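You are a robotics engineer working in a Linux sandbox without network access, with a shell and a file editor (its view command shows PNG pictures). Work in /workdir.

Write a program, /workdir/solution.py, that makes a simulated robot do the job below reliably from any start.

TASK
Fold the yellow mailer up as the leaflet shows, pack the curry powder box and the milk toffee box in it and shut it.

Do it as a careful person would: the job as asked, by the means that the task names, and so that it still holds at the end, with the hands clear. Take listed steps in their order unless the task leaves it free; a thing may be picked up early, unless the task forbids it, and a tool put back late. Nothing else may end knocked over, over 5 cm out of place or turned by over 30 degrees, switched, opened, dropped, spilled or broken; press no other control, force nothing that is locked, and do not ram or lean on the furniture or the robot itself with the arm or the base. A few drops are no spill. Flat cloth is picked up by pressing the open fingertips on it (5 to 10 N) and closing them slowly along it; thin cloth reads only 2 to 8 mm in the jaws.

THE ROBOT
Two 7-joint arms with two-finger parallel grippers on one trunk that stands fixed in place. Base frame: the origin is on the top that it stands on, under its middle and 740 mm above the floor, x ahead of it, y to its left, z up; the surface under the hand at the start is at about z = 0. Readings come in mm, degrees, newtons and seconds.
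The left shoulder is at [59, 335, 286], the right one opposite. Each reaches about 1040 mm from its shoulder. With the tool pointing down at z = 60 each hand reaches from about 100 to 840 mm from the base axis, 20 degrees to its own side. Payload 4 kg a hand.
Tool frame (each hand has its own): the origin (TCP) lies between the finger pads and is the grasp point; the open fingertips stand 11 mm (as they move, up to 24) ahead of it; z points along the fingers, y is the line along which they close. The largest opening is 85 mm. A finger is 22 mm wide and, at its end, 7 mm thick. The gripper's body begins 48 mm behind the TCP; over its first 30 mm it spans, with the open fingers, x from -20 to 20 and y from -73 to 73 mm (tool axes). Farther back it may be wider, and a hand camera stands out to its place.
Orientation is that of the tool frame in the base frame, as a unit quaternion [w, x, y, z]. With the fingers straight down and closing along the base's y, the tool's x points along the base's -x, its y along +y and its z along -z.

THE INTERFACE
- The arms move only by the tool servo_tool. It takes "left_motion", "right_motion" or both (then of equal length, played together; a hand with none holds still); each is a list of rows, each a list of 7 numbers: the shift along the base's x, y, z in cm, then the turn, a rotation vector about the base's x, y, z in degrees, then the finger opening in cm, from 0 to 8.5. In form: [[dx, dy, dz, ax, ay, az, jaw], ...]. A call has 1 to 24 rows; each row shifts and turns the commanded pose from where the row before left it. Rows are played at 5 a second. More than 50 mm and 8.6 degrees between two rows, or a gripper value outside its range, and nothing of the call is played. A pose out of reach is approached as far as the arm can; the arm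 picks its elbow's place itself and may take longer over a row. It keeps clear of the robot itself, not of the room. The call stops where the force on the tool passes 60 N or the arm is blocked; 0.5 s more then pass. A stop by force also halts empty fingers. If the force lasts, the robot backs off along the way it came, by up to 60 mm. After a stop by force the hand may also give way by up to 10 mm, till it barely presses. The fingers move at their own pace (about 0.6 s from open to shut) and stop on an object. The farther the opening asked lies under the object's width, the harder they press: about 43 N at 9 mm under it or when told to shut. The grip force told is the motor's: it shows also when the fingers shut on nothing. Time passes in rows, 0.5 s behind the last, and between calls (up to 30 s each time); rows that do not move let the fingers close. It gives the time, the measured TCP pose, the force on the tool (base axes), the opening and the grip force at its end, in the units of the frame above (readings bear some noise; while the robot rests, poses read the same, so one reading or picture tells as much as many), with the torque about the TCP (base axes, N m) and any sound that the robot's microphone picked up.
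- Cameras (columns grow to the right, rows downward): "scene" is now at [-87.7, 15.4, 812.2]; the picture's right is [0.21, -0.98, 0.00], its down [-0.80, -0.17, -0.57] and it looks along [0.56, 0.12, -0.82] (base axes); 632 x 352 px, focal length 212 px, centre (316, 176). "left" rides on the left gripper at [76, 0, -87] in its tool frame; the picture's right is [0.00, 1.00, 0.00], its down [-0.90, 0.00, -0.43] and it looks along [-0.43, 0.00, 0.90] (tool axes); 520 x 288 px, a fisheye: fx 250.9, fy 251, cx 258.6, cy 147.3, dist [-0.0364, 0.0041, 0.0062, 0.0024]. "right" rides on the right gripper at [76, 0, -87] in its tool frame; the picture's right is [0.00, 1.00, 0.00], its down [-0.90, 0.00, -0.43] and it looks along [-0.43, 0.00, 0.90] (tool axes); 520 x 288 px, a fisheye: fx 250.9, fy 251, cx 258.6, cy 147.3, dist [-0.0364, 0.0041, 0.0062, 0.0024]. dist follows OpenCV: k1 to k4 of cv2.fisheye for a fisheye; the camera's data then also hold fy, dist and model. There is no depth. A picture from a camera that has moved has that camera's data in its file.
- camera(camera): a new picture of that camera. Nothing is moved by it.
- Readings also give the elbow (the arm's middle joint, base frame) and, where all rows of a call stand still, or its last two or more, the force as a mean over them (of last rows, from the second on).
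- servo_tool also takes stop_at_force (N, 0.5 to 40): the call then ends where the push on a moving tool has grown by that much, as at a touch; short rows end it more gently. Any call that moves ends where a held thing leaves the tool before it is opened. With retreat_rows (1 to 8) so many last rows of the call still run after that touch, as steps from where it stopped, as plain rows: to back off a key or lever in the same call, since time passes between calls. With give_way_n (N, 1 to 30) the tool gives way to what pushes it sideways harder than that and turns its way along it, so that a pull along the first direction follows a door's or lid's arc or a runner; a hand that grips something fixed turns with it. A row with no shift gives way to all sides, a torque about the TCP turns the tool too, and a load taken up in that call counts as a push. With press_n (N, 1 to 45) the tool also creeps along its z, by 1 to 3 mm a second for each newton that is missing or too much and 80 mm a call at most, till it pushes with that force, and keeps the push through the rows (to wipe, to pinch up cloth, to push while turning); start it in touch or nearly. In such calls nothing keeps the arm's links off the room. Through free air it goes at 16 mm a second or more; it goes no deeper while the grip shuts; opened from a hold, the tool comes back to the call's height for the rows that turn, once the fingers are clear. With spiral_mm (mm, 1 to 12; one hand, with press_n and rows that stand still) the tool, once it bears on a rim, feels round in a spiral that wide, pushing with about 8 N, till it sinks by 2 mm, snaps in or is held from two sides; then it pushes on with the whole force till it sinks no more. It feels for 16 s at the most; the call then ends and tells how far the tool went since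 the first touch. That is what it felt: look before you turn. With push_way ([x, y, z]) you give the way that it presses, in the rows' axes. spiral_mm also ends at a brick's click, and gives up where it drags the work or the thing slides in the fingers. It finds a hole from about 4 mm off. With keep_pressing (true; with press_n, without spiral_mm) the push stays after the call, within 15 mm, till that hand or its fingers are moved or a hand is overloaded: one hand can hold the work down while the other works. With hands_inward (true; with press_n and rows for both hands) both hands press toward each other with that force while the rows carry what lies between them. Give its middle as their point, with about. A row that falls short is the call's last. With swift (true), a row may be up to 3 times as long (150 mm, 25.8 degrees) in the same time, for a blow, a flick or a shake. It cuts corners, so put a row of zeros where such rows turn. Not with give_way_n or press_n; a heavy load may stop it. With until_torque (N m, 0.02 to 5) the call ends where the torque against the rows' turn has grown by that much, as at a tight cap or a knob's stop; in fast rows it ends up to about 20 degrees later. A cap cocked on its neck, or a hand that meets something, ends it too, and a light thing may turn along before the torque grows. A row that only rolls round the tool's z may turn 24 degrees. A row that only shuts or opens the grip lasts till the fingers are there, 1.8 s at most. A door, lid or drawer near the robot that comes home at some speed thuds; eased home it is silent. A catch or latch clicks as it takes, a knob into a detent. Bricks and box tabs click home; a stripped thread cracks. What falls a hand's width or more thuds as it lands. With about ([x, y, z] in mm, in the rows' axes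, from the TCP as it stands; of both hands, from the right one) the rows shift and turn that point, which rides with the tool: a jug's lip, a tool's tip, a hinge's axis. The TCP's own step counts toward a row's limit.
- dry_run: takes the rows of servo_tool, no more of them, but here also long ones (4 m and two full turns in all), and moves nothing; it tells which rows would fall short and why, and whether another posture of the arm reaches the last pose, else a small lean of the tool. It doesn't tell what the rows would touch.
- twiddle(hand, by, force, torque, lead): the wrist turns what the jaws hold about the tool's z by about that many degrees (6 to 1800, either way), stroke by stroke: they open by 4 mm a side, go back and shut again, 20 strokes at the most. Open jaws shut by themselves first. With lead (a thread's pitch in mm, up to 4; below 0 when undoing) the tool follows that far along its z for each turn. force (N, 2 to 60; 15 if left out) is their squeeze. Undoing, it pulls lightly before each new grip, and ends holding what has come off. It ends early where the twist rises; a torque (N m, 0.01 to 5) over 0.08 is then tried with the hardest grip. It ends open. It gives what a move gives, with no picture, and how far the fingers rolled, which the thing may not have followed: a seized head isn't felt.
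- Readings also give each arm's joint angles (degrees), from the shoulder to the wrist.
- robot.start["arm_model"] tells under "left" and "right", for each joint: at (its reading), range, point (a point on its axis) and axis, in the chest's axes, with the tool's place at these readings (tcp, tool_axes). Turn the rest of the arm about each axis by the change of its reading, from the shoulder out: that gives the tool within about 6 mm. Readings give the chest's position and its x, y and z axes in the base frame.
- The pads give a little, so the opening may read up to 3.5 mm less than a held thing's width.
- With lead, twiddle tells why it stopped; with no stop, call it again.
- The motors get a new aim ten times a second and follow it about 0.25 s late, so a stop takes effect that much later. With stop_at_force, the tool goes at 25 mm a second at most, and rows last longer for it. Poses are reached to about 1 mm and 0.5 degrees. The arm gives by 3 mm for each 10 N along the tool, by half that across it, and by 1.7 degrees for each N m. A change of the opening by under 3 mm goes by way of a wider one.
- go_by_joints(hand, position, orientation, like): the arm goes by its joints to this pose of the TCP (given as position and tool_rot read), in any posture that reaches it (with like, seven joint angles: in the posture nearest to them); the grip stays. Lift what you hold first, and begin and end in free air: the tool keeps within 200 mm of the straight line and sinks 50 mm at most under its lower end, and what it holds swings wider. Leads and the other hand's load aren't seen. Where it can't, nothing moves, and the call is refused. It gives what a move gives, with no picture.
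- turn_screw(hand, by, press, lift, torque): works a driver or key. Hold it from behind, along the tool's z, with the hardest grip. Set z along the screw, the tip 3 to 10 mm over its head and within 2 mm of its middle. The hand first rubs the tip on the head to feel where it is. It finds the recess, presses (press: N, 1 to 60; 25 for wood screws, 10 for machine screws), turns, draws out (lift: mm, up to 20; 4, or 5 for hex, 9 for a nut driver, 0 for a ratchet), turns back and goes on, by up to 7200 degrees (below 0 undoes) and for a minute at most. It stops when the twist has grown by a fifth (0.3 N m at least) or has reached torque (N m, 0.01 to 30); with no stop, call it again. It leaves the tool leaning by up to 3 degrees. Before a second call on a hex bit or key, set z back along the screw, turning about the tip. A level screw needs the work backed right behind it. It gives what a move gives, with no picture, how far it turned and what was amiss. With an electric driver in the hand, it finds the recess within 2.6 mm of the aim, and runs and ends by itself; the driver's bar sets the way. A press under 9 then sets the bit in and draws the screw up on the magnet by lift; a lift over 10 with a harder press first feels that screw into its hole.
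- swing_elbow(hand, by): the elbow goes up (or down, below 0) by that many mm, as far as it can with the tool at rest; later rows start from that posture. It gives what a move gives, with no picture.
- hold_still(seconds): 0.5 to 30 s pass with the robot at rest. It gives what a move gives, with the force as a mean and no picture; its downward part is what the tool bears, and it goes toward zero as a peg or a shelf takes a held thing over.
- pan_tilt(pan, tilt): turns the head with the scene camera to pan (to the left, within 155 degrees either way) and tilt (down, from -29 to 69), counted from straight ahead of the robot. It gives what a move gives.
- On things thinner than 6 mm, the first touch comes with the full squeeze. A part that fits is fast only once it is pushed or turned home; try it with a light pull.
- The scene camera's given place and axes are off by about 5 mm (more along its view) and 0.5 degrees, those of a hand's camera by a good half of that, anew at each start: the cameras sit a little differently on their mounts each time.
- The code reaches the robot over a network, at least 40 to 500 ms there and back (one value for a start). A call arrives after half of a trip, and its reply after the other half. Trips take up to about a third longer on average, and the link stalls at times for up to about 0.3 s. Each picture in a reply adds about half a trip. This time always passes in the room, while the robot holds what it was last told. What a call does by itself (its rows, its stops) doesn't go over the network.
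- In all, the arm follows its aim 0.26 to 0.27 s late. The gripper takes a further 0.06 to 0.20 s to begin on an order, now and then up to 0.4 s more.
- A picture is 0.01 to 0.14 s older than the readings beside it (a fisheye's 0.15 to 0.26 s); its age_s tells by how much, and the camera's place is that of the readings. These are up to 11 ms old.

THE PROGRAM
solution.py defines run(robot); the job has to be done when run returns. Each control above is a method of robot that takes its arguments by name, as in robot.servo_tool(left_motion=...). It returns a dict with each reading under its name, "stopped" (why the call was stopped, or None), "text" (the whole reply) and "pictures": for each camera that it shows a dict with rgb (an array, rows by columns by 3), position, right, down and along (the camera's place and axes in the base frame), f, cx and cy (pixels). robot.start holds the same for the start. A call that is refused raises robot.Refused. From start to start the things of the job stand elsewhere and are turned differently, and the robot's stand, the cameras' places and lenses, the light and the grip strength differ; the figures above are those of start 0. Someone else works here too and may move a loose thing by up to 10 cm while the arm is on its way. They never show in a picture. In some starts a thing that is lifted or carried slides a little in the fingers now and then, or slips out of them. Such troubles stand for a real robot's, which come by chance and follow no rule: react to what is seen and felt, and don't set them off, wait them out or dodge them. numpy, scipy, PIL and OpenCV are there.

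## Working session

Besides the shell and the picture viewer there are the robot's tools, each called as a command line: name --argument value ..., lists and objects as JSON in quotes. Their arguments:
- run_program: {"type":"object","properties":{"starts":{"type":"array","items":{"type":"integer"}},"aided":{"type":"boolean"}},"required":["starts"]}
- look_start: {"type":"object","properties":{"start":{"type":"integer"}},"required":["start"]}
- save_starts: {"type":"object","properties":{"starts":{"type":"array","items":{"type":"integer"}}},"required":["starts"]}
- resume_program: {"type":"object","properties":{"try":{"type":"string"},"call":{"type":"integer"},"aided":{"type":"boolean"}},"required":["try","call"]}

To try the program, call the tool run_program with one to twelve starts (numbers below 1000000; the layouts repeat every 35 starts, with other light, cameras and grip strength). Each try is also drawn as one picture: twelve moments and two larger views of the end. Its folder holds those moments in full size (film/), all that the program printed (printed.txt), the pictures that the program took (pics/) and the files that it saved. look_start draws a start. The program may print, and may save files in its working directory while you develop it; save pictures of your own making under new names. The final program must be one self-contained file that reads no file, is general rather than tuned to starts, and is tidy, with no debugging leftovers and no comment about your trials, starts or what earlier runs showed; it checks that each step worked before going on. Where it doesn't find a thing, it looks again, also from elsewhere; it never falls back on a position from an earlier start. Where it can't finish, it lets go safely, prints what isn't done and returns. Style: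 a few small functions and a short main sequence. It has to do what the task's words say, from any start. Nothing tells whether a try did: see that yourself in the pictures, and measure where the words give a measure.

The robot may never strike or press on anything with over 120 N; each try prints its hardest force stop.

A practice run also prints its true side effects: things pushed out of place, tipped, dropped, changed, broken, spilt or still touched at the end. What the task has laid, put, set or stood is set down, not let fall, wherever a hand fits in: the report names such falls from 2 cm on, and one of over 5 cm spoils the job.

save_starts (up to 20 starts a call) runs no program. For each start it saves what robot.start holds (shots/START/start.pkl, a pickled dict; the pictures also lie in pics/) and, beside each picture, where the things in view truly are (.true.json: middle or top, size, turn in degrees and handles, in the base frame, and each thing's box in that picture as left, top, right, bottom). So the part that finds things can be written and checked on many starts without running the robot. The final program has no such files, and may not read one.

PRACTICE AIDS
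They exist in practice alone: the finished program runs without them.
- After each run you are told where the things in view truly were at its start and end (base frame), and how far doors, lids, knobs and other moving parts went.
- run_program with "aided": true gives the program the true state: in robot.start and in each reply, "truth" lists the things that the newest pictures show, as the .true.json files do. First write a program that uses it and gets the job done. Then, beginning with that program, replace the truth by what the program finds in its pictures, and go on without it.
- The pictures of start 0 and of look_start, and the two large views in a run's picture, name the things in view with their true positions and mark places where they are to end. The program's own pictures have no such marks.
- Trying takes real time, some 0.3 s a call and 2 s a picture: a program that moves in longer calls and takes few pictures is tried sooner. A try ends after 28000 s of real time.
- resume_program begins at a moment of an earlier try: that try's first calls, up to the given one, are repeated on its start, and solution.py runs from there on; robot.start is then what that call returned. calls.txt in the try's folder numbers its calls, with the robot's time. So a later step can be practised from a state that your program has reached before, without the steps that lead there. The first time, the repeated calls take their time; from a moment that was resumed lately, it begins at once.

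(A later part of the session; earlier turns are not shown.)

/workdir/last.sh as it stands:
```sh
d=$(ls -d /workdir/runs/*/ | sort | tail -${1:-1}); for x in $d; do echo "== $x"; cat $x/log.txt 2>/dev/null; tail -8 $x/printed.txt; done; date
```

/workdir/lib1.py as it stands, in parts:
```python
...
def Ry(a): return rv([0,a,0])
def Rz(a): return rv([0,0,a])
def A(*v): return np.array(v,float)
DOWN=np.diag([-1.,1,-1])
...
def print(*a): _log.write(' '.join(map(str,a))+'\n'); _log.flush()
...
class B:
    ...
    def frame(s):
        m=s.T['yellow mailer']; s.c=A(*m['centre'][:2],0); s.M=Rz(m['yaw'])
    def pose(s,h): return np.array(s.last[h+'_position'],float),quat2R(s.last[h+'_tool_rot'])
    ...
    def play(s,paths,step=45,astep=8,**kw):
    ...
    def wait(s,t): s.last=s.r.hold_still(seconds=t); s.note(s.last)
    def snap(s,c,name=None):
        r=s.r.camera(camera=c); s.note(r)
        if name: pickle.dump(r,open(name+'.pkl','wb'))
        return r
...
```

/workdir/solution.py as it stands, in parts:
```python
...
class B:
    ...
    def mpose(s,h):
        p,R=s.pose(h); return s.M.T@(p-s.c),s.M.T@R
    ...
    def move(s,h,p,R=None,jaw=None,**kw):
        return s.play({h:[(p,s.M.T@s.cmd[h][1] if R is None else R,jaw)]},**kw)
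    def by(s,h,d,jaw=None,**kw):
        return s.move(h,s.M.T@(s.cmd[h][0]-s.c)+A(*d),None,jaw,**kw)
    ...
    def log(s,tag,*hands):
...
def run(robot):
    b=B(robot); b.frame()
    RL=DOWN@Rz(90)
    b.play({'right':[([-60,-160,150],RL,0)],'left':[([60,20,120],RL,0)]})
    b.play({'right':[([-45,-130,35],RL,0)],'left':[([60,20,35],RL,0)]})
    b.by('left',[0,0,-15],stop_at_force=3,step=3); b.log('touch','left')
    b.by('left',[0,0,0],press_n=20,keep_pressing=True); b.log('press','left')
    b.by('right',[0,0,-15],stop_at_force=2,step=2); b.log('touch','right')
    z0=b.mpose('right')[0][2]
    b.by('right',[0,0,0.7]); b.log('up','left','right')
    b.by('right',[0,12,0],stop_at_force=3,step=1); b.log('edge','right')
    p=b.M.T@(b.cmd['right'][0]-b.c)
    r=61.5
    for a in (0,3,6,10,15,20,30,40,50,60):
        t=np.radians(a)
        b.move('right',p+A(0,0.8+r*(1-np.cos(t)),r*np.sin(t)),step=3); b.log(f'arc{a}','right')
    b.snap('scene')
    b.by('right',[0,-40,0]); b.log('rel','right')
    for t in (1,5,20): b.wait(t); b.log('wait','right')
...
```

run_program --starts '[1]' --aided true

```text
start 1: the program ran to its end; ended at 172 s after 81 calls; force stops 0; side effects: parcel is still touched; picture: runs/005_start1/film.png
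truly, at the start (base frame, mm): yellow mailer middle [209.0, 39.0, 2.0], turned 96.0 degrees; curry powder box middle [188.0, -357.0, 9.0], turned 165.0 degrees; yellow mailer inside top [205.0, 38.0, 3.0], turned 96.0 degrees; milk toffee box middle [214.0, 454.0, 9.0], turned 40.0 degrees; yellow mailer left front ear middle [300.0, -59.0, 2.0], turned to -0.0 degrees (shut 90.0, open 0.0); yellow mailer right front ear middle [277.0, 155.0, 2.0], turned to -0.0 degrees (shut 90.0, open 0.0); yellow mailer front wall middle [290.0, 48.0, 2.0], turned to 0.0 degrees (shut 90.0, open 0.0); yellow mailer left outer wall middle [221.0, -79.0, 2.0], turned to -0.0 degrees (shut 90.0, open 0.0); yellow mailer left wall top middle [225.0, -113.0, 2.0], turned to -0.0 degrees (shut 90.0, open 0.0); yellow mailer left inner wall middle [229.0, -146.0, 2.0], turned to -0.0 degrees (shut 90.0, open 0.0); yellow mailer right inner wall middle [188.0, 224.0, 2.0], turned to -0.0 degrees (shut 90.0, open 0.0); yellow mailer right wall top middle [192.0, 191.0, 2.0], turned to -0.0 degrees (shut 90.0, open 0.0); yellow mailer right outer wall middle [196.0, 157.0, 2.0], turned to -0.0 degrees (shut 90.0, open 0.0); yellow mailer left back ear middle [140.0, -77.0, 2.0], turned to 0.0 degrees (shut 90.0, open 0.0); yellow mailer back wall middle [127.0, 30.0, 2.0], turned to -0.0 degrees (shut 90.0, open 0.0)
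truly, at the end (base frame, mm): yellow mailer middle [208.0, 38.0, 2.0], turned 96.0 degrees; curry powder box middle [188.0, -357.0, 9.0], turned 165.0 degrees; yellow mailer inside top [204.0, 38.0, 3.0], turned 96.0 degrees; milk toffee box middle [214.0, 454.0, 9.0], turned 40.0 degrees; yellow mailer right outer wall middle [195.0, 157.0, 2.0], turned to 0.1 degrees (shut 90.0, open 0.0); yellow mailer right back ear middle [117.0, 136.0, 2.0], turned to 0.1 degrees (shut 90.0, open 0.0); yellow mailer back wall middle [127.0, 29.0, 2.0], turned to 0.0 degrees (shut 90.0, open 0.0); yellow mailer front wall middle [290.0, 47.0, 2.0], turned to 0.0 degrees (shut 90.0, open 0.0); yellow mailer right wall top middle [192.0, 190.0, 2.0], turned to -0.0 degrees (shut 90.0, open 0.0); yellow mailer left front ear middle [300.0, -60.0, 2.0], turned to -0.0 degrees (shut 90.0, open 0.0); yellow mailer right front ear middle [277.0, 154.0, 2.0], turned to 0.0 degrees (shut 90.0, open 0.0); yellow mailer right inner wall middle [188.0, 223.0, 2.0], turned to -0.0 degrees (shut 90.0, open 0.0); yellow mailer right lid wing middle [36.0, 119.0, 2.0], turned to 0.0 degrees (shut 90.0, open 0.0); yellow mailer lid middle [47.0, 21.0, 2.0], turned to -0.0 degrees (shut 90.0, open 0.0); yellow mailer left outer wall middle [221.0, -80.0, 2.0], turned to -0.0 degrees (shut 90.0, open 0.0); yellow mailer left wall top middle [225.0, -114.0, 2.0], turned to -0.0 degrees (shut 90.0, open 0.0)
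truly, parts that move: yellow mailer left front ear turns from 90 (shut) to 0 (open) degrees: -0 at the start, -0 to -0 on the way, -0 at the end; yellow mailer right front ear turns from 90 (shut) to 0 (open) degrees: -0 at the start, -0 to -0 on the way, 0 at the end; yellow mailer front wall turns from 90 (shut) to 0 (open) degrees: 0 at the start, 0 to 0 on the way, 0 at the end; yellow mailer left outer wall turns from 90 (shut) to 0 (open) degrees: -0 at the start, -0 to -0 on the way, -0 at the end; yellow mailer left wall top turns from 90 (shut) to 0 (open) degrees: -0 at the start, -0 to -0 on the way, -0 at the end; yellow mailer left inner wall turns from 90 (shut) to 0 (open) degrees: -0 at the start, -0 to -0 on the way, -0 at the end; yellow mailer right inner wall turns from 90 (shut) to 0 (open) degrees: -0 at the start, -0 to -0 on the way, -0 at the end; yellow mailer right wall top turns from 90 (shut) to 0 (open) degrees: -0 at the start, -0 to -0 on the way, -0 at the end
```

```bash
cd /workdir; ./last.sh
```

```text
== /workdir/runs/005_start1/
   stopped: stopped in row 4 (left hand): the force on the tool changed by as much as w
   5.3 touch          L [60.3 20.8 26.7] f[ 0.2 -0.2  0.6] j0.0 |  | m[0.1 1.  2. ] yaw96.0 tilt0
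   6.2 press          L [60.1 20.9 26.2] f[ 3.2  0.3 22.1] j0.0 |  | m[0.1 1.  2. ] yaw96.0 tilt0
   8.4 touch          R [ -43.1 -129.8   20.3] f[-0.5 -1.4 -0.4] j0.0 |  | m[0.1 1.  2. ] yaw96.0 tilt0
   9.2 up             L [60.  20.9 26.3] f[ 3.2  0.3 19.6] j0.0 R [ -42.9 -129.9   20.6] f[ 0.2  0.2 -0.8] j0.0 |  | m[0.1 1.  2. ] yaw96.0 tilt0
   stopped: stopped in row 4 (right hand): the force on the tool changed by as much as 
  10.8 edge           R [ -43.3 -128.7   20.8] f[-0.4 -1.3  0.2] j0.0 |  | m[0.1 1.  2. ] yaw96.0 tilt0
  11.6 arc0           R [ -43.3 -128.7   20.7] f[ 0.  -0.7 -0.2] j0.0 |  | m[0.1 1.  2. ] yaw96.0 tilt0
  12.6 arc3           R [ -42.7 -127.    24.1] f[ 0.1  1.  -0.1] j0.0 |  | m[0.1 1.  2. ] yaw96.0 tilt0
  13.7 arc6           R [ -43.2 -128.4   27.3] f[-0.7  0.5  0. ] j0.0 |  | m[0.1 1.  2. ] yaw96.0 tilt0
  14.7 arc10          R [ -43.  -128.3   32.4] f[ 0.1  0.5 -1. ] j0.0 |  | m[0.1 1.  2. ] yaw96.0 tilt0
  15.8 arc15          R [ -43.2 -126.3   37. ] f[-0.3  0.5 -0.4] j0.0 |  | m[0.1 1.  2. ] yaw96.0 tilt0
  16.8 arc20          R [ -43.4 -124.8   42.2] f[-0.1  0.1 -0.3] j0.0 |  | m[0.1 1.  2. ] yaw96.0 tilt0
  18.3 arc30          R [ -43.2 -119.9   51.6] f[-0.6  0.4 -0.4] j0.0 |  | m[0.1 1.  2. ] yaw96.0 tilt0
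  19.7 arc40          R [ -43.2 -114.4   60.5] f[ 0.3  0.7 -0.3] j0.0 |  | m[0.1 1.  2. ] yaw96.0 tilt0
  21.2 arc50          R [ -43.6 -106.5   67. ] f[-0.6 -0.6 -0.2] j0.0 |  | m[0.1 1.  2. ] yaw96.0 tilt0
  22.6 arc60          R [-43.5 -98.1  73.8] f[-0.6 -0.2  0.2] j0.0 |  | m[0.1 1.  2. ] yaw96.0 tilt0
  23.6 rel            R [ -44.  -138.2   73.8] f[ 0.7 -0.7  0.4] j0.0 |  | m[0.1 1.  2. ] yaw96.0 tilt0
  25.3 wait           R [ -44.1 -137.6   74.2] f[0.5 0.  0.9] j0.0 |  | m[0.1 1.  2. ] yaw96.0 tilt0
  30.9 wait           R [ -44.1 -137.6   74.2] f[ 0.9  0.2 -0.6] j0.0 |  | m[0.1 1.  2. ] yaw96.0 tilt0
  51.6 wait           R [ -44.1 -137.6   74.2] f[-0.1  0.1  0.2] j0.0 |  | m[0.1 1.  2. ] yaw96.0 tilt0
  58.6 push           R [-45.8 -80.5  45. ] f[-0.5  0.3  0. ] j0.0 |  | m[0.1 1.  2. ] yaw96.0 tilt0
  60.9 rel            R [ -45.8 -124.4   70.6] f[0.5 0.  0.2] j0.0 |  | m[0.1 1.  2. ] yaw96.0 tilt0
  64.5 wait           R [ -45.8 -124.5   70.6] f[-0.4  0.2 -0.8] j0.0 |  | m[0.1 1.  2. ] yaw96.0 tilt0
  70.8 push           R [-45.4 -63.4  44.7] f[0.1 0.3 1.4] j0.0 |  | m[0.1 1.  2. ] yaw96.0 tilt0
  73.2 rel            R [ -45.1 -125.9   70.3] f[0.1 0.8 0.3] j0.0 |  | m[0.1 1.  2. ] yaw96.0 tilt0
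  76.9 wait           R [ -45.1 -125.7   70.3] f[-1.3  0.2 -0.4] j0.0 |  | m[0.1 1.  2. ] yaw96.0 tilt0
  83.0 push           R [-45.  -54.3  55.5] f[-0.6  0.3  0.3] j0.0 |  | m[0.1 1.  2. ] yaw96.0 tilt0
  85.3 rel            R [ -45.3 -125.1   69.3] f[ 0.2 -0.1  0.1] j0.0 |  | m[0.1 1.  2. ] yaw96.0 tilt0
  88.9 wait           R [ -45.4 -125.3   69.4] f[-1.   0.1  0.2] j0.0 |  | m[0.1 1.  2. ] yaw96.0 tilt0
  95.4 push           R [-44.9 -39.7  59.5] f[ 0.1 -0.  -0.2] j0.0 |  | m[0.1 1.  2. ] yaw96.0 tilt0
  97.9 rel            R [ -44.8 -124.5   69.3] f[-0.6  0.4  0.7] j0.0 |  | m[0.1 1.  2. ] yaw96.0 tilt0
 101.5 wait           R [ -44.6 -125.1   69.8] f[ 0.2 -0.1  0.6] j0.0 |  | m[0.1 1.  2. ] yaw96.0 tilt0
 108.0 push           R [-44.3 -28.8  55.5] f[0.9 1.  0.6] j0.0 |  | m[0.1 1.  2. ] yaw96.0 tilt0
 110.5 rel            R [ -44.4 -124.1   70.7] f[ 0.  -0.7  0.7] j0.0 |  | m[0.1 1.  2. ] yaw96.0 tilt0
 114.1 wait           R [ -44.3 -124.1   70.6] f[ 0.1 -0.9 -0.3] j0.0 |  | m[0.1 1.  2. ] yaw96.0 tilt0
 120.9 push           R [-44.9 -24.8  42.2] f[-0.4  0.8  0.2] j0.0 |  | m[-0.9  1.1  2. ] yaw96.0 tilt0
 123.8 rel            R [ -44.5 -124.    70.4] f[0.  0.1 0.9] j0.0 |  | m[-0.9  1.1  2. ] yaw96.0 tilt0
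 127.4 wait           R [ -44.6 -123.9   70.6] f[ 0.2 -0.   0.2] j0.0 |  | m[-0.9  1.1  2. ] yaw96.0 tilt0
 134.4 push           R [-45.1 -18.9  30.6] f[-0.1  0.2  0.2] j0.0 |  | m[-0.9  1.1  2. ] yaw96.0 tilt0
 137.5 rel            R [ -46.  -124.4   71.5] f[ 0.2 -1.2 -0.1] j0.0 |  | m[-0.9  1.1  2. ] yaw96.0 tilt0
 141.2 wait           R [ -46.  -124.    71.6] f[-0.3 -0.5  0.1] j0.0 |  | m[-0.9  1.1  2. ] yaw96.0 tilt0
 171.8 wait           R [ -46.  -124.    71.6] f[ 0.6  0.1 -0.5] j0.0 |  | m[-0.9  1.1  2. ] yaw96.0 tilt0
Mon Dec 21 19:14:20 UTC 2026
```

```bash
cd /workdir; python3 - <<'E'
s=open('solution.py').read()
s=s.replace("""    b.by('right',[0,0,-15],stop_at_force=2,step=2); b.log('touch','right')
    z0=b.mpose('right')[0][2]
    b.by('right',[0,0,0.7]); b.log('up','left','right')
""","""    z0=24
    b.move('right',[-45,-130,24.8]); b.log('up','left','right')
""")
open('solution.py','w').write(s)
E
```

```text
(no output)
```

run_program --starts '[1]' --aided true

```text
start 1: the program ran to its end; ended at 172 s after 80 calls; force stops 0; side effects: parcel is still touched; picture: runs/006_start1/film.png
truly, at the start (base frame, mm): yellow mailer middle [209.0, 39.0, 2.0], turned 96.0 degrees; curry powder box middle [188.0, -357.0, 9.0], turned 165.0 degrees; yellow mailer inside top [205.0, 38.0, 3.0], turned 96.0 degrees; milk toffee box middle [214.0, 454.0, 9.0], turned 40.0 degrees; yellow mailer left front ear middle [300.0, -59.0, 2.0], turned to -0.0 degrees (shut 90.0, open 0.0); yellow mailer right front ear middle [277.0, 155.0, 2.0], turned to -0.0 degrees (shut 90.0, open 0.0); yellow mailer front wall middle [290.0, 48.0, 2.0], turned to 0.0 degrees (shut 90.0, open 0.0); yellow mailer left outer wall middle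 [221.0, -79.0, 2.0], turned to -0.0 degrees (shut 90.0, open 0.0); yellow mailer left wall top middle [225.0, -113.0, 2.0], turned to -0.0 degrees (shut 90.0, open 0.0); yellow mailer left inner wall middle [229.0, -146.0, 2.0], turned to -0.0 degrees (shut 90.0, open 0.0); yellow mailer right inner wall middle [188.0, 224.0, 2.0], turned to -0.0 degrees (shut 90.0, open 0.0); yellow mailer right wall top middle [192.0, 191.0, 2.0], turned to -0.0 degrees (shut 90.0, open 0.0); yellow mailer right outer wall middle [196.0, 157.0, 2.0], turned to -0.0 degrees (shut 90.0, open 0.0); yellow mailer left back ear middle [140.0, -77.0, 2.0], turned to 0.0 degrees (shut 90.0, open 0.0); yellow mailer back wall middle [127.0, 30.0, 2.0], turned to -0.0 degrees (shut 90.0, open 0.0)
truly, at the end (base frame, mm): yellow mailer middle [208.0, 38.0, 2.0], turned 96.0 degrees; curry powder box middle [188.0, -357.0, 9.0], turned 165.0 degrees; yellow mailer inside top [204.0, 38.0, 3.0], turned 96.0 degrees; milk toffee box middle [214.0, 454.0, 9.0], turned 40.0 degrees; yellow mailer right outer wall middle [196.0, 157.0, 2.0], turned to 0.1 degrees (shut 90.0, open 0.0); yellow mailer right back ear middle [117.0, 137.0, 2.0], turned to 0.1 degrees (shut 90.0, open 0.0); yellow mailer back wall middle [126.0, 30.0, 2.0], turned to 0.0 degrees (shut 90.0, open 0.0); yellow mailer front wall middle [289.0, 47.0, 2.0], turned to 1.0 degrees (shut 90.0, open 0.0); yellow mailer right wall top middle [192.0, 190.0, 2.0], turned to -0.0 degrees (shut 90.0, open 0.0); yellow mailer left front ear middle [299.0, -60.0, 2.0], turned to -0.0 degrees (shut 90.0, open 0.0); yellow mailer right front ear middle [277.0, 154.0, 2.0], turned to 0.0 degrees (shut 90.0, open 0.0); yellow mailer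 right inner wall middle [189.0, 223.0, 2.0], turned to -0.0 degrees (shut 90.0, open 0.0); yellow mailer right lid wing middle [36.0, 120.0, 2.0], turned to 0.0 degrees (shut 90.0, open 0.0); yellow mailer lid middle [46.0, 21.0, 2.0], turned to -0.0 degrees (shut 90.0, open 0.0); yellow mailer left outer wall middle [220.0, -80.0, 2.0], turned to -0.0 degrees (shut 90.0, open 0.0); yellow mailer left back ear middle [139.0, -77.0, 2.0], turned to 0.0 degrees (shut 90.0, open 0.0)
truly, parts that move: yellow mailer left front ear turns from 90 (shut) to 0 (open) degrees: -0 at the start, -0 to -0 on the way, -0 at the end; yellow mailer right front ear turns from 90 (shut) to 0 (open) degrees: -0 at the start, -0 to -0 on the way, 0 at the end; yellow mailer front wall turns from 90 (shut) to 0 (open) degrees: 0 at the start, 0 to 2.7 on the way, 1 at the end; yellow mailer left outer wall turns from 90 (shut) to 0 (open) degrees: -0 at the start, -0 to -0 on the way, -0 at the end; yellow mailer left wall top turns from 90 (shut) to 0 (open) degrees: -0 at the start, -0 to -0 on the way, -0 at the end; yellow mailer left inner wall turns from 90 (shut) to 0 (open) degrees: -0 at the start, -0 to -0 on the way, -0 at the end; yellow mailer right inner wall turns from 90 (shut) to 0 (open) degrees: -0 at the start, -0 to -0 on the way, -0 at the end; yellow mailer right wall top turns from 90 (shut) to 0 (open) degrees: -0 at the start, -0 to -0 on the way, -0 at the end
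```

```bash
cd /workdir; ./last.sh | cut -d'|' -f1,2
```

```text
== /workdir/runs/006_start1/
   stopped: stopped in row 5 (left hand): the force on the tool changed by as much as w
   5.4 touch          L [60.  20.2 26.8] f[-0.4 -0.6  0.2] j0.0 |  
   6.2 press          L [59.8 20.2 26.3] f[ 1.3  0.1 20.7] j0.0 |  
   7.0 up             L [59.8 20.2 26.3] f[ 0.8  0.  18.8] j0.0 R [ -43.8 -130.4   25.1] f[-0.8  1.1  0.1] j0.0 |  
   stopped: stopped in row 11 (right hand): the force on the tool changed by as much as
   9.9 edge           R [ -43.5 -122.6   25.5] f[-0.6 -0.6 -0.6] j0.0 |  
  10.7 arc0           R [ -43.3 -122.7   24.6] f[ 1.6 -2.2  0.3] j0.0 |  
  11.8 arc3           R [ -43.6 -122.3   27.3] f[ 0.  -2.7 -1. ] j0.0 | F=3 
  12.8 arc6           R [ -43.7 -121.2   31.1] f[0.1 0.7 0. ] j0.0 | F=1 
  13.9 arc10          R [ -44.  -121.4   35.6] f[ 0.2 -0.   0.9] j0.0 | F=1 
  14.9 arc15          R [ -43.2 -121.    41.3] f[-0.5 -0.6  0.7] j0.0 | F=1 
  15.9 arc20          R [ -43.5 -119.1   46.7] f[-0.3 -0.3  0.1] j0.0 | F=1 
  17.4 arc30          R [ -44.1 -114.7   56.1] f[ 1.1 -0.9  0.6] j0.0 | F=1 
  18.8 arc40          R [ -43.8 -108.5   64.2] f[-1.2 -0.4 -0.1] j0.0 | F=1 
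  20.3 arc50          R [ -43.1 -100.5   72.5] f[-0.7 -0.2  0.2] j0.0 | F=1 
  21.7 arc60          R [-43.9 -91.6  77.3] f[ 0.4 -0.6  0.6] j0.0 | F=1 
  22.8 rel            R [ -44.2 -131.6   77.1] f[ 0.2 -1.3  0.7] j0.0 | F=1 
  24.4 wait           R [ -44.2 -131.4   77.2] f[-0.8 -0.4  0.4] j0.0 | F=1 
  30.0 wait           R [ -44.2 -131.4   77.2] f[ 0.4 -0.1 -0.3] j0.0 | F=1 
  50.7 wait           R [ -44.2 -131.4   77.2] f[-0.7 -0.5 -0.2] j0.0 | F=1 
  58.1 push           R [-46.2 -80.9  48.7] f[ 1.1 -0.7  0.1] j0.0 | F=1 
  60.4 rel            R [ -45.5 -126.5   72.9] f[-0.  -0.3  0.3] j0.0 | F=1 
  64.0 wait           R [ -45.8 -126.5   73.7] f[0.1 0.2 0.6] j0.0 | F=1 
  70.2 push           R [-45.9 -65.1  48.9] f[-0.   0.7 -0.5] j0.0 | F=1 
  72.7 rel            R [ -45.8 -125.8   72.4] f[-0.4 -0.2  0.2] j0.0 | F=1 
  76.4 wait           R [ -45.7 -125.5   72.6] f[-0.6  0.1 -0.6] j0.0 | F=1 
  82.4 push           R [-44.8 -55.3  58. ] f[-0.2 -0.5 -0.1] j0.0 | F=1 
  84.7 rel            R [ -45.2 -123.5   73.4] f[-0.6 -1.2 -1.1] j0.0 | F=1 
  88.3 wait           R [ -45.1 -123.4   73.4] f[-0.3 -0.5  0.2] j0.0 | F=1 
  94.9 push           R [-44.8 -39.9  62.4] f[ 0.2 -0.2  0.3] j0.0 | F=1 
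  97.3 rel            R [ -45.  -126.    73.5] f[ 0.1 -0.5  0.2] j0.0 | F=1 
 101.0 wait           R [ -45.  -125.6   73.6] f[-0.6  0.2 -0.3] j0.0 | F=1 
 107.4 push           R [-44.9 -28.9  59.3] f[ 0.1 -0.  -0.5] j0.0 | F=1 
 109.9 rel            R [ -45.3 -123.9   74.9] f[-0.5  0.3 -0.1] j0.0 | F=1 
 113.5 wait           R [ -45.4 -123.8   74.9] f[-0.1  0.8  0.4] j0.0 | F=1 
 120.3 push           R [-44.7 -23.8  46.1] f[-0.5 -0.5  1.1] j0.0 | F=1 
 123.2 rel            R [ -44.6 -123.1   74.7] f[-0.4 -0.4  1.3] j0.0 | F=1 
 126.9 wait           R [ -44.8 -123.1   75. ] f[-0.3 -0.2  0.2] j0.0 | F=1 
 133.9 push           R [-45.9 -19.2  34. ] f[-0.2  0.  -0.4] j0.0 | F=1 
 137.0 rel            R [ -45.1 -124.1   76.1] f[0.2 0.6 0.1] j0.0 | F=1 
 140.6 wait           R [ -45.2 -124.1   76. ] f[ 0.2 -0.4 -0.7] j0.0 | F=1 
 171.2 wait           R [ -45.2 -124.1   76. ] f[-0.4  1.1  0.1] j0.0 | F=1 
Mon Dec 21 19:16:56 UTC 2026
```

```bash
cd /workdir; cat lib1.py > solution.py; cat >> solution.py <<'E'
def run(robot):
    b=B(robot); b.frame()
    RL=DOWN@Rz(90)
    b.play({'right':[([-60,-160,150],RL,0)],'left':[([60,20,120],RL,0)]})
    b.play({'right':[([-45,-130,35],RL,0)],'left':[([60,20,35],RL,0)]})
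    b.by('left',[0,0,-15],stop_at_force=3,step=3); b.log('touch','left')
    b.by('left',[0,0,0],press_n=30,keep_pressing=True); b.log('press','left')
    z0=24
    b.move('right',[-45,-127,24.5]); b.log('up','left','right')
    way=list(map(float,b.M@A(0,1,0)))
    b.by('right',[0,0,0],press_n=7,push_way=way); b.log('edge','right')
    b.by('right',[0,0,0],press_n=7,push_way=way); b.log('edge','right')
    for i in range(8):
        b.by('right',[0,0,4],press_n=7,push_way=way,step=2); b.log('lift','right')
    b.snap('scene')
    b.by('right',[0,-40,0]); b.log('rel','right')
    for t in (1,5,20): b.wait(t); b.log('wait','right')
E
```

```text
(no output)
```

run_program --starts '[1]' --aided true

```text
start 1: the program ran to its end; ended at 46 s after 20 calls; force stops 0; side effects: parcel is still touched; picture: runs/007_start1/film.png
truly, at the start (base frame, mm): yellow mailer middle [209.0, 39.0, 2.0], turned 96.0 degrees; curry powder box middle [188.0, -357.0, 9.0], turned 165.0 degrees; yellow mailer inside top [205.0, 38.0, 3.0], turned 96.0 degrees; milk toffee box middle [214.0, 454.0, 9.0], turned 40.0 degrees; yellow mailer left front ear middle [300.0, -59.0, 2.0], turned to -0.0 degrees (shut 90.0, open 0.0); yellow mailer right front ear middle [277.0, 155.0, 2.0], turned to -0.0 degrees (shut 90.0, open 0.0); yellow mailer front wall middle [290.0, 48.0, 2.0], turned to 0.0 degrees (shut 90.0, open 0.0); yellow mailer left outer wall middle [221.0, -79.0, 2.0], turned to -0.0 degrees (shut 90.0, open 0.0); yellow mailer left wall top middle [225.0, -113.0, 2.0], turned to -0.0 degrees (shut 90.0, open 0.0); yellow mailer left inner wall middle [229.0, -146.0, 2.0], turned to -0.0 degrees (shut 90.0, open 0.0); yellow mailer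 right inner wall middle [188.0, 224.0, 2.0], turned to -0.0 degrees (shut 90.0, open 0.0); yellow mailer right wall top middle [192.0, 191.0, 2.0], turned to -0.0 degrees (shut 90.0, open 0.0); yellow mailer right outer wall middle [196.0, 157.0, 2.0], turned to -0.0 degrees (shut 90.0, open 0.0); yellow mailer left back ear middle [140.0, -77.0, 2.0], turned to 0.0 degrees (shut 90.0, open 0.0); yellow mailer back wall middle [127.0, 30.0, 2.0], turned to -0.0 degrees (shut 90.0, open 0.0)
truly, at the end (base frame, mm): yellow mailer middle [208.0, 39.0, 2.0], turned 96.0 degrees; curry powder box middle [188.0, -357.0, 9.0], turned 165.0 degrees; yellow mailer inside top [204.0, 38.0, 3.0], turned 96.0 degrees; milk toffee box middle [214.0, 454.0, 9.0], turned 40.0 degrees; yellow mailer right outer wall middle [196.0, 157.0, 2.0], turned to 0.1 degrees (shut 90.0, open 0.0); yellow mailer right back ear middle [117.0, 137.0, 2.0], turned to 0.1 degrees (shut 90.0, open 0.0); yellow mailer front wall middle [289.0, 47.0, 2.0], turned to 0.0 degrees (shut 90.0, open 0.0); yellow mailer back wall middle [126.0, 30.0, 2.0], turned to 0.0 degrees (shut 90.0, open 0.0); yellow mailer right wall top middle [192.0, 191.0, 2.0], turned to -0.0 degrees (shut 90.0, open 0.0); yellow mailer left front ear middle [299.0, -60.0, 2.0], turned to -0.0 degrees (shut 90.0, open 0.0); yellow mailer right front ear middle [277.0, 154.0, 2.0], turned to 0.0 degrees (shut 90.0, open 0.0); yellow mailer right inner wall middle [189.0, 223.0, 2.0], turned to -0.0 degrees (shut 90.0, open 0.0); yellow mailer right lid wing middle [36.0, 121.0, 2.0], turned to 0.0 degrees (shut 90.0, open 0.0); yellow mailer lid middle [46.0, 22.0, 2.0], turned to -0.0 degrees (shut 90.0, open 0.0); yellow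 mailer left outer wall middle [220.0, -80.0, 2.0], turned to -0.0 degrees (shut 90.0, open 0.0); yellow mailer left back ear middle [139.0, -77.0, 2.0], turned to 0.0 degrees (shut 90.0, open 0.0)
truly, parts that move: yellow mailer left front ear turns from 90 (shut) to 0 (open) degrees: -0 at the start, -0 to -0 on the way, -0 at the end; yellow mailer right front ear turns from 90 (shut) to 0 (open) degrees: -0 at the start, -0 to -0 on the way, 0 at the end; yellow mailer front wall turns from 90 (shut) to 0 (open) degrees: 0 at the start, 0 to 10.1 on the way, 0 at the end; yellow mailer left outer wall turns from 90 (shut) to 0 (open) degrees: -0 at the start, -0 to -0 on the way, -0 at the end; yellow mailer left wall top turns from 90 (shut) to 0 (open) degrees: -0 at the start, -0 to -0 on the way, -0 at the end; yellow mailer left inner wall turns from 90 (shut) to 0 (open) degrees: -0 at the start, -0 to -0 on the way, -0 at the end; yellow mailer right inner wall turns from 90 (shut) to 0 (open) degrees: -0 at the start, -0 to -0 on the way, -0 at the end; yellow mailer right wall top turns from 90 (shut) to 0 (open) degrees: -0 at the start, -0 to -0 on the way, -0 at the end
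```

```bash
cd /workdir; ./last.sh | cut -d'|' -f1,2
```

```text
== /workdir/runs/007_start1/
   stopped: stopped in row 5 (left hand): the force on the tool changed by as much as w
   5.3 touch          L [59.7 20.8 26.9] f[-0.3  0.6  0.1] j0.0 |  
   6.2 press          L [59.8 20.9 26.5] f[ 1.1  1.3 21. ] j0.0 |  
   7.0 up             L [59.8 20.9 26.4] f[ 2.5  1.6 28.9] j0.0 R [ -43.9 -126.8   24.9] f[-0.5 -1.4 -0.4] j0.0 |  
   7.9 edge           R [ -44.1 -124.2   25.1] f[-0.3 -0.8  0.1] j0.0 |  
   8.7 edge           R [ -43.8 -122.9   25.7] f[-0.  -3.1 -0.3] j0.0 |  
   9.8 lift           R [ -44.  -122.3   29.4] f[-0.4 -6.1 -1.8] j0.0 | F=4 
  10.8 lift           R [ -44.3 -121.3   32.5] f[-1.5 -5.4 -1.3] j0.0 | F=7 
  11.9 lift           R [ -44.4 -120.9   36.5] f[-1.  -5.3 -0.7] j0.0 | F=10 
  12.9 lift           R [ -43.4 -116.9   41.6] f[-0.5 -0.5 -0.3] j0.0 |  
  13.9 lift           R [ -44.  -110.9   44.6] f[-0.7  0.5  0.3] j0.0 |  
  15.0 lift           R [ -43.3 -105.2   48.7] f[ 0.1 -0.5  1.3] j0.0 |  
  16.0 lift           R [-44.2 -99.2  53.3] f[0.2 0.3 0.7] j0.0 |  
  17.1 lift           R [-44.3 -93.2  56.9] f[ 0.5 -0.3  0.7] j0.0 |  
  18.1 rel            R [ -43.4 -132.5   56.2] f[ 0.4 -0.8  0.5] j0.0 |  
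  19.8 wait           R [ -43.4 -132.3   56.3] f[-0.1  0.1 -0.5] j0.0 |  
  25.4 wait           R [ -43.4 -132.3   56.3] f[ 0.6  0.2 -0.7] j0.0 |  
  46.0 wait           R [ -43.4 -132.3   56.3] f[-0.  -0.1  0.4] j0.0 |  
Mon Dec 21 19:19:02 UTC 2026
```

```bash
cd /workdir; cat lib1.py > solution.py; cat >> solution.py <<'E'
def run(robot):
    b=B(robot); b.frame()
    RL=DOWN@Rz(90)
    b.play({'right':[([-100,-30,150],RL,0)],'left':[([60,20,120],RL,0)]})
    b.play({'right':[([-110,-30,35],RL,0)],'left':[([60,20,35],RL,0)]})
    b.by('left',[0,0,-15],stop_at_force=3,step=3); b.log('touch','left')
    b.by('left',[0,0,0],press_n=35,keep_pressing=True); b.log('press','left')
    b.by('right',[0,0,-15],stop_at_force=3,step=3); b.log('touch','right')
    b.by('right',[0,0,0],press_n=8); b.log('press','right')
    for i in range(3):
        b.by('right',[0,10,0],press_n=8,step=3); b.log('slide card','right')
    b.by('right',[0,0,20])
    b.move('right',[-230,-90,40]); b.by('right',[0,0,-25],stop_at_force=3,step=3); b.log('touch table','right')
    b.by('right',[0,0,0],press_n=8); b.log('press','right')
    for i in range(3):
        b.by('right',[0,5,0],press_n=8,step=2); b.log('slide table','right')
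    b.by('right',[0,0,20])
    z0=24
    b.move('right',[-45,-130,45]);b.move('right',[-45,-127,24.]); b.log('up','left','right')
    r=61.5
    def way(a): return list(map(float,b.M@A(0,np.cos(np.radians(a)),-np.sin(np.radians(a)))))
    for i in range(3): b.by('right',[0,0,0],press_n=12,push_way=way(0)); b.log('edge','right')
    a=0
    for a1 in (4,8,12,16,20,30,40,50,60):
        t0,t=np.radians([a,a1])
        b.by('right',[0,r*(np.cos(t0)-np.cos(t)),r*(np.sin(t)-np.sin(t0))],press_n=12,push_way=way((a+a1)/2),step=3); b.log(f'arc{a1}','right'); a=a1
    b.snap('scene')
    b.by('right',[0,-40,10]); b.log('rel','right')
    for t in (1,5,20): b.wait(t); b.log('wait','right')
    for y,z in ((-64,25),(-55,35),(-40,40),(-30,35),(-25,22),(-20,10)):
        b.move('right',[-45,-125,z0+5])
        b.move('right',[-45,-100,z0+10])
        b.move('right',[-45,-66,z0+25],step=10)
        b.move('right',[-45,y,z0+max(z,40)],step=10)
        b.move('right',[-45,y,z0+z],step=10); b.wait(1);b.log(f'push','right')
        b.move('right',[-45,y,z0+max(z,40)],step=10)
        b.move('right',[-45,-125,z0+50],step=20); b.log('rel','right')
        b.wait(3); b.log('wait','right')
    b.wait(30); b.log('wait','right')
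    b.snap('scene')
E
```

```text
(no output)
```

run_program --starts '[1]' --aided true

```text
start 1: the program ran to its end; ended at 180 s after 92 calls; force stops 0; side effects: parcel is still touched; picture: runs/008_start1/film.png
truly, at the start (base frame, mm): yellow mailer middle [209.0, 39.0, 2.0], turned 96.0 degrees; curry powder box middle [188.0, -357.0, 9.0], turned 165.0 degrees; yellow mailer inside top [205.0, 38.0, 3.0], turned 96.0 degrees; milk toffee box middle [214.0, 454.0, 9.0], turned 40.0 degrees; yellow mailer left front ear middle [300.0, -59.0, 2.0], turned to -0.0 degrees (shut 90.0, open 0.0); yellow mailer right front ear middle [277.0, 155.0, 2.0], turned to -0.0 degrees (shut 90.0, open 0.0); yellow mailer front wall middle [290.0, 48.0, 2.0], turned to 0.0 degrees (shut 90.0, open 0.0); yellow mailer left outer wall middle [221.0, -79.0, 2.0], turned to -0.0 degrees (shut 90.0, open 0.0); yellow mailer left wall top middle [225.0, -113.0, 2.0], turned to -0.0 degrees (shut 90.0, open 0.0); yellow mailer left inner wall middle [229.0, -146.0, 2.0], turned to -0.0 degrees (shut 90.0, open 0.0); yellow mailer right inner wall middle [188.0, 224.0, 2.0], turned to -0.0 degrees (shut 90.0, open 0.0); yellow mailer right wall top middle [192.0, 191.0, 2.0], turned to -0.0 degrees (shut 90.0, open 0.0); yellow mailer right outer wall middle [196.0, 157.0, 2.0], turned to -0.0 degrees (shut 90.0, open 0.0); yellow mailer left back ear middle [140.0, -77.0, 2.0], turned to 0.0 degrees (shut 90.0, open 0.0); yellow mailer back wall middle [127.0, 30.0, 2.0], turned to -0.0 degrees (shut 90.0, open 0.0)
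truly, at the end (base frame, mm): yellow mailer middle [204.0, 36.0, 2.0], turned 93.0 degrees; curry powder box middle [188.0, -357.0, 9.0], turned 165.0 degrees; yellow mailer inside top [200.0, 36.0, 3.0], turned 93.0 degrees; milk toffee box middle [214.0, 454.0, 9.0], turned 40.0 degrees; yellow mailer right outer wall middle [198.0, 155.0, 2.0], turned to 0.2 degrees (shut 90.0, open 0.0); yellow mailer right back ear middle [118.0, 140.0, 2.0], turned to 0.1 degrees (shut 90.0, open 0.0); yellow mailer back wall middle [122.0, 32.0, 2.0], turned to 0.1 degrees (shut 90.0, open 0.0); yellow mailer front wall middle [255.0, 39.0, 32.0], turned to 90.6 degrees (shut 90.0, open 0.0); yellow mailer right front ear middle [264.0, 142.0, 31.0], turned to -38.2 degrees (shut 90.0, open 0.0); yellow mailer right wall top middle [196.0, 189.0, 2.0], turned to -0.0 degrees (shut 90.0, open 0.0); yellow mailer left front ear middle [274.0, -63.0, 31.0], turned to -38.2 degrees (shut 90.0, open 0.0); yellow mailer right inner wall middle [194.0, 222.0, 2.0], turned to -0.0 degrees (shut 90.0, open 0.0); yellow mailer right lid wing middle [36.0, 127.0, 2.0], turned to 0.0 degrees (shut 90.0, open 0.0); yellow mailer lid middle [41.0, 28.0, 2.0], turned to -0.1 degrees (shut 90.0, open 0.0); yellow mailer left outer wall middle [210.0, -83.0, 2.0], turned to 0.1 degrees (shut 90.0, open 0.0); yellow mailer left back ear middle [129.0, -75.0, 2.0], turned to 0.0 degrees (shut 90.0, open 0.0)
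truly, parts that move: yellow mailer left front ear turns from 90 (shut) to 0 (open) degrees: -0 at the start, -76.7 to -0 on the way, -38.2 at the end; yellow mailer right front ear turns from 90 (shut) to 0 (open) degrees: -0 at the start, -76.7 to -0 on the way, -38.2 at the end; yellow mailer front wall turns from 90 (shut) to 0 (open) degrees: 0 at the start, 0 to 160.8 on the way, 90.6 at the end; yellow mailer left outer wall turns from 90 (shut) to 0 (open) degrees: -0 at the start, -0 to 0.2 on the way, 0.1 at the end; yellow mailer left wall top turns from 90 (shut) to 0 (open) degrees: -0 at the start, -0 to -0 on the way, -0 at the end; yellow mailer left inner wall turns from 90 (shut) to 0 (open) degrees: -0 at the start, -0 to -0 on the way, -0 at the end; yellow mailer right inner wall turns from 90 (shut) to 0 (open) degrees: -0 at the start, -0 to -0 on the way, -0 at the end; yellow mailer right wall top turns from 90 (shut) to 0 (open) degrees: -0 at the start, -0 to -0 on the way, -0 at the end
```

```bash
cd /workdir; ./last.sh | cut -d'|' -f1,2
```

```text
== /workdir/runs/008_start1/
   stopped: stopped in row 5 (left hand): the force on the tool changed by as much as w
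   5.5 touch          L [60.  20.6 26.7] f[ 0.3 -0.2  1. ] j0.0 |  
   6.3 press          L [59.9 20.8 26.3] f[ 3.4 -0.2 21.3] j0.0 |  
   stopped: stopped in row 5 (right hand): the force on the tool changed by as much as 
   7.9 touch          R [-108.   -29.8   27. ] f[ 0.3 -0.1  0.9] j0.0 |  
   8.8 press          R [-108.   -29.8   26.8] f[-2.   1.2  7.8] j0.0 |  
  10.2 slide card     R [-106.9  -23.3   26.8] f[-0.5 -4.   7.2] j0.0 |  
  11.7 slide card     R [-106.7  -13.    26.9] f[-0.  -4.8  7.4] j0.0 |  
  13.1 slide card     R [-107.1   -2.2   26.9] f[ 0.  -3.6  7.7] j0.0 |  
   stopped: stopped in row 7 (right hand): the force on the tool changed by as much as 
  17.5 touch table    R [-231.6  -87.5   24. ] f[-0.7  0.4  0.8] j0.0 |  
  18.4 press          R [-231.6  -87.5   23.9] f[ 0.7 -0.1  8.7] j0.0 |  
  19.6 slide table    R [-230.5  -85.2   23.9] f[-1.5 -4.3  7.5] j0.0 |  
  20.8 slide table    R [-230.7  -80.2   23.9] f[-0.3 -3.7  6.2] j0.0 |  
  22.1 slide table    R [-230.4  -75.3   23.9] f[ 0.8 -4.3  7.9] j0.0 |  
  25.6 up             L [59.8 20.9 26.2] f[ 3.  -1.1 34.2] j0.0 R [ -44.8 -126.    24.1] f[-0.3 -0.4  2.9] j0.0 |  
  26.4 edge           R [ -45.1 -122.8   24.1] f[-0.8 -2.4  1.6] j0.0 |  
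  27.3 edge           R [ -45.4 -122.2   24.2] f[-0.6 -6.8  1.7] j0.0 |  
  28.1 edge           R [ -45.9 -121.8   24. ] f[-1.4 -8.6  1. ] j0.0 |  
  29.1 arc4           R [ -47.2 -119.9   26.8] f[ -3.  -10.   -0.4] j0.0 | F=2 
  30.2 arc8           R [ -47.7 -118.9   31.2] f[ -3.9 -11.4  -0.8] j0.0 | F=6 
  31.2 arc12          R [ -48.3 -117.3   35.2] f[ -5.3 -13.3  -1.2] j0.0 | F=10 
  32.3 arc16          R [ -48.5 -116.3   39.2] f[ -5.3 -11.8  -0.3] j0.0 | F=14 
  33.3 arc20          R [ -48.4 -114.1   43.3] f[ -4.7 -12.   -0.4] j0.0 | F=17 
  34.8 arc30          R [ -48.3 -109.5   53.2] f[ -6.1 -11.8   1.8] j0.0 | F=27 
  36.2 arc40          R [ -47.8 -102.8   63.3] f[ -3.5 -11.4   4. ] j0.0 | F=38 
  37.7 arc50          R [-47.6 -94.4  71.7] f[ -5.5 -10.1   6.6] j0.0 | F=49 
  39.1 arc60          R [-47.2 -84.8  78.1] f[-5.5 -8.6  9. ] j0.0 | F=60 
  40.2 rel            R [ -45.  -117.8   84.2] f[ 0.4 -0.5  0. ] j0.0 | F=27 
  41.8 wait           R [ -45.2 -117.7   84.3] f[ 0.7  0.1 -0.2] j0.0 | F=27 
  47.4 wait           R [ -45.2 -117.7   84.3] f[ 0.4 -0.4  1. ] j0.0 | F=27 
  68.1 wait           R [ -45.2 -117.7   84.3] f[-0.9 -0.   0. ] j0.0 | F=27 
  75.1 push           R [-43.3 -58.8  47.9] f[-0.3 -1.8  3.3] j0.0 | F=88 
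  77.6 rel            R [ -44.5 -118.6   70.6] f[ 0.5  0.2 -0.3] j0.0 | F=49 
  81.3 wait           R [ -44.5 -118.5   70.7] f[ 0.3  0.3 -0.6] j0.0 | F=49 
  87.9 push           R [-44.  -50.1  57.2] f[ 0.4 -4.1  2.8] j0.0 | F=100 
  90.5 rel            R [ -44.5 -118.4   69.3] f[-0.3  0.1  1.1] j0.0 | F=56 
  94.2 wait           R [ -44.1 -118.4   69.4] f[0.1 0.9 0.5] j0.0 | F=56 
 101.2 push           R [-43.5 -34.4  60.9] f[ 0.7 -3.6  0.3] j0.0 | F=121 
 103.9 rel            R [ -41.5 -117.8   72.1] f[-0.6  0.5 -0.7] j0.0 | F=68 
 107.5 wait           R [ -41.4 -117.7   72.4] f[ 0.8  0.1 -0.2] j0.0 | F=68 
 114.6 push           R [-42.8 -22.5  58.8] f[ 0.9 -1.4  4.3] j0.0 | F=136 rfe=-2 lfe=-2 
 117.1 rel            R [ -43.4 -118.    71. ] f[-0.3  0.4 -1. ] j0.0 | F=77 rfe=-1 lfe=-1 
 120.7 wait           R [ -43.5 -117.8   71. ] f[0.1 0.4 0. ] j0.0 | F=77 rfe=-1 lfe=-1 
 128.2 push           R [-40.8 -19.2  50.4] f[ 0.6 -0.8 13.7] j0.0 | F=146 rfe=-26 lfe=-26 
 131.0 rel            R [ -42.6 -116.7   73.2] f[ 0.4 -0.5  0.5] j0.0 | F=83 rfe=-9 lfe=-9 
 134.7 wait           R [ -42.4 -117.4   73.3] f[-0.2 -0.2 -0.3] j0.0 | F=83 rfe=-9 lfe=-9 
 142.3 push           R [-41.  -10.5  41.8] f[-0.5  0.8 20.1] j0.0 | F=161 lfe=-77 rfe=-77 
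 145.4 rel            R [ -43.5 -116.2   73. ] f[ 0.1 -0.3  0. ] j0.0 | F=91 rfe=-38 lfe=-38 
 149.0 wait           R [ -43.8 -116.2   73.1] f[ 0.1  0.5 -0.5] j0.0 | F=91 rfe=-38 lfe=-38 
 179.7 wait           R [ -43.7 -116.2   73.1] f[-0.2 -0.1 -0.5] j0.0 | F=91 rfe=-38 lfe=-38 
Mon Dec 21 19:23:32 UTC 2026
```

```bash
cd /workdir; cat lib1.py > solution.py; cat >> solution.py <<'E'
def run(robot):
    b=B(robot)
    r=robot.dry_run(right_motion=[[-30,5,-28,0,0,0,0]]); print(r['text']); print({k:v for k,v in r.items() if k not in('text','truth')})
    p0=b.pose('right')[0]
    for tgt in [(160,0,30),(130,0,30),(110,0,30),(90,0,30),(0,-100,30),(0,-150,30),(-70,-150,30),(60,-200,30),(60,-230,30),(180,-330,30),(150,-330,30)]:
        d=(A(*tgt)-p0)/10
        r=robot.dry_run(right_motion=[[0,float(d[1]),0,0,0,0,0],[float(d[0]),0,float(d[2]),0,0,0,0]]); print(tgt,r['text'][:400])
    # side views: camera toward the robot
    b.move('left',[450,450,300])
    R=Ry(85)@DOWN
    b.move('right',[300,-60,200],DOWN)
    b.move('right',[260,-20,150],R); b.log('side','right')
    b.snap('right','s0')
    b.move('right',[260,-150,150],Rz(30)@R); b.log('side','right')
    b.snap('right','s1')
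    b.move('right',[260,-150,150],Rz(-30)@R); b.log('side','right')
    b.snap('right','s2')
    for i,(p,t) in enumerate([(0,69),(90,60),(-90,60),(150,60),(-150,60)]):
        robot.pan_tilt(pan=p,tilt=t); b.snap('scene',f'p{i}')
E
```

```text
(no output)
```

run_program --starts '[1]'

```text
start 1: the program ran to its end; ended at 29 s after 30 calls; force stops 0; side effects: none; picture: runs/009_start1/film.png
truly, at the start (base frame, mm): yellow mailer middle [209.0, 39.0, 2.0], turned 96.0 degrees; curry powder box middle [188.0, -357.0, 9.0], turned 165.0 degrees; yellow mailer inside top [205.0, 38.0, 3.0], turned 96.0 degrees; milk toffee box middle [214.0, 454.0, 9.0], turned 40.0 degrees; yellow mailer left front ear middle [300.0, -59.0, 2.0], turned to -0.0 degrees (shut 90.0, open 0.0); yellow mailer right front ear middle [277.0, 155.0, 2.0], turned to -0.0 degrees (shut 90.0, open 0.0); yellow mailer front wall middle [290.0, 48.0, 2.0], turned to 0.0 degrees (shut 90.0, open 0.0); yellow mailer left outer wall middle [221.0, -79.0, 2.0], turned to -0.0 degrees (shut 90.0, open 0.0); yellow mailer left wall top middle [225.0, -113.0, 2.0], turned to -0.0 degrees (shut 90.0, open 0.0); yellow mailer left inner wall middle [229.0, -146.0, 2.0], turned to -0.0 degrees (shut 90.0, open 0.0); yellow mailer right inner wall middle [188.0, 224.0, 2.0], turned to -0.0 degrees (shut 90.0, open 0.0); yellow mailer right wall top middle [192.0, 191.0, 2.0], turned to -0.0 degrees (shut 90.0, open 0.0); yellow mailer right outer wall middle [196.0, 157.0, 2.0], turned to -0.0 degrees (shut 90.0, open 0.0); yellow mailer left back ear middle [140.0, -77.0, 2.0], turned to 0.0 degrees (shut 90.0, open 0.0); yellow mailer back wall middle [127.0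, 30.0, 2.0], turned to -0.0 degrees (shut 90.0, open 0.0)
truly, at the end (base frame, mm): yellow mailer middle [209.0, 39.0, 2.0], turned 96.0 degrees; curry powder box middle [188.0, -357.0, 9.0], turned 165.0 degrees; yellow mailer inside top [205.0, 38.0, 3.0], turned 96.0 degrees; milk toffee box middle [214.0, 454.0, 9.0], turned 40.0 degrees; yellow mailer left wall top middle [225.0, -113.0, 2.0], turned to -0.0 degrees (shut 90.0, open 0.0); yellow mailer left inner wall middle [229.0, -146.0, 2.0], turned to -0.0 degrees (shut 90.0, open 0.0); yellow mailer left outer wall middle [221.0, -79.0, 2.0], turned to -0.0 degrees (shut 90.0, open 0.0); yellow mailer left front ear middle [300.0, -59.0, 2.0], turned to -0.0 degrees (shut 90.0, open 0.0); yellow mailer left back ear middle [140.0, -77.0, 2.0], turned to 0.0 degrees (shut 90.0, open 0.0); yellow mailer front wall middle [290.0, 48.0, 2.0], turned to 0.0 degrees (shut 90.0, open 0.0); yellow mailer back wall middle [127.0, 30.0, 2.0], turned to -0.0 degrees (shut 90.0, open 0.0); yellow mailer left lid wing middle [58.0, -77.0, 2.0], turned to 0.0 degrees (shut 90.0, open 0.0); yellow mailer lid middle [47.0, 21.0, 2.0], turned to -0.0 degrees (shut 90.0, open 0.0); yellow mailer right front ear middle [277.0, 155.0, 2.0], turned to -0.0 degrees (shut 90.0, open 0.0); yellow mailer right outer wall middle [196.0, 157.0, 2.0], turned to -0.0 degrees (shut 90.0, open 0.0); yellow mailer right back ear middle [117.0, 137.0, 2.0], turned to 0.0 degrees (shut 90.0, open 0.0)
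truly, parts that move: yellow mailer left front ear turns from 90 (shut) to 0 (open) degrees: -0 at the start, -0 to -0 on the way, -0 at the end; yellow mailer right front ear turns from 90 (shut) to 0 (open) degrees: -0 at the start, -0 to -0 on the way, -0 at the end; yellow mailer front wall turns from 90 (shut) to 0 (open) degrees: 0 at the start, 0 to 0 on the way, 0 at the end; yellow mailer left outer wall turns from 90 (shut) to 0 (open) degrees: -0 at the start, -0 to -0 on the way, -0 at the end; yellow mailer left wall top turns from 90 (shut) to 0 (open) degrees: -0 at the start, -0 to -0 on the way, -0 at the end; yellow mailer left inner wall turns from 90 (shut) to 0 (open) degrees: -0 at the start, -0 to -0 on the way, -0 at the end; yellow mailer right inner wall turns from 90 (shut) to 0 (open) degrees: -0 at the start, -0 to -0 on the way, -0 at the end; yellow mailer right wall top turns from 90 (shut) to 0 (open) degrees: -0 at the start, -0 to -0 on the way, -0 at the end
```

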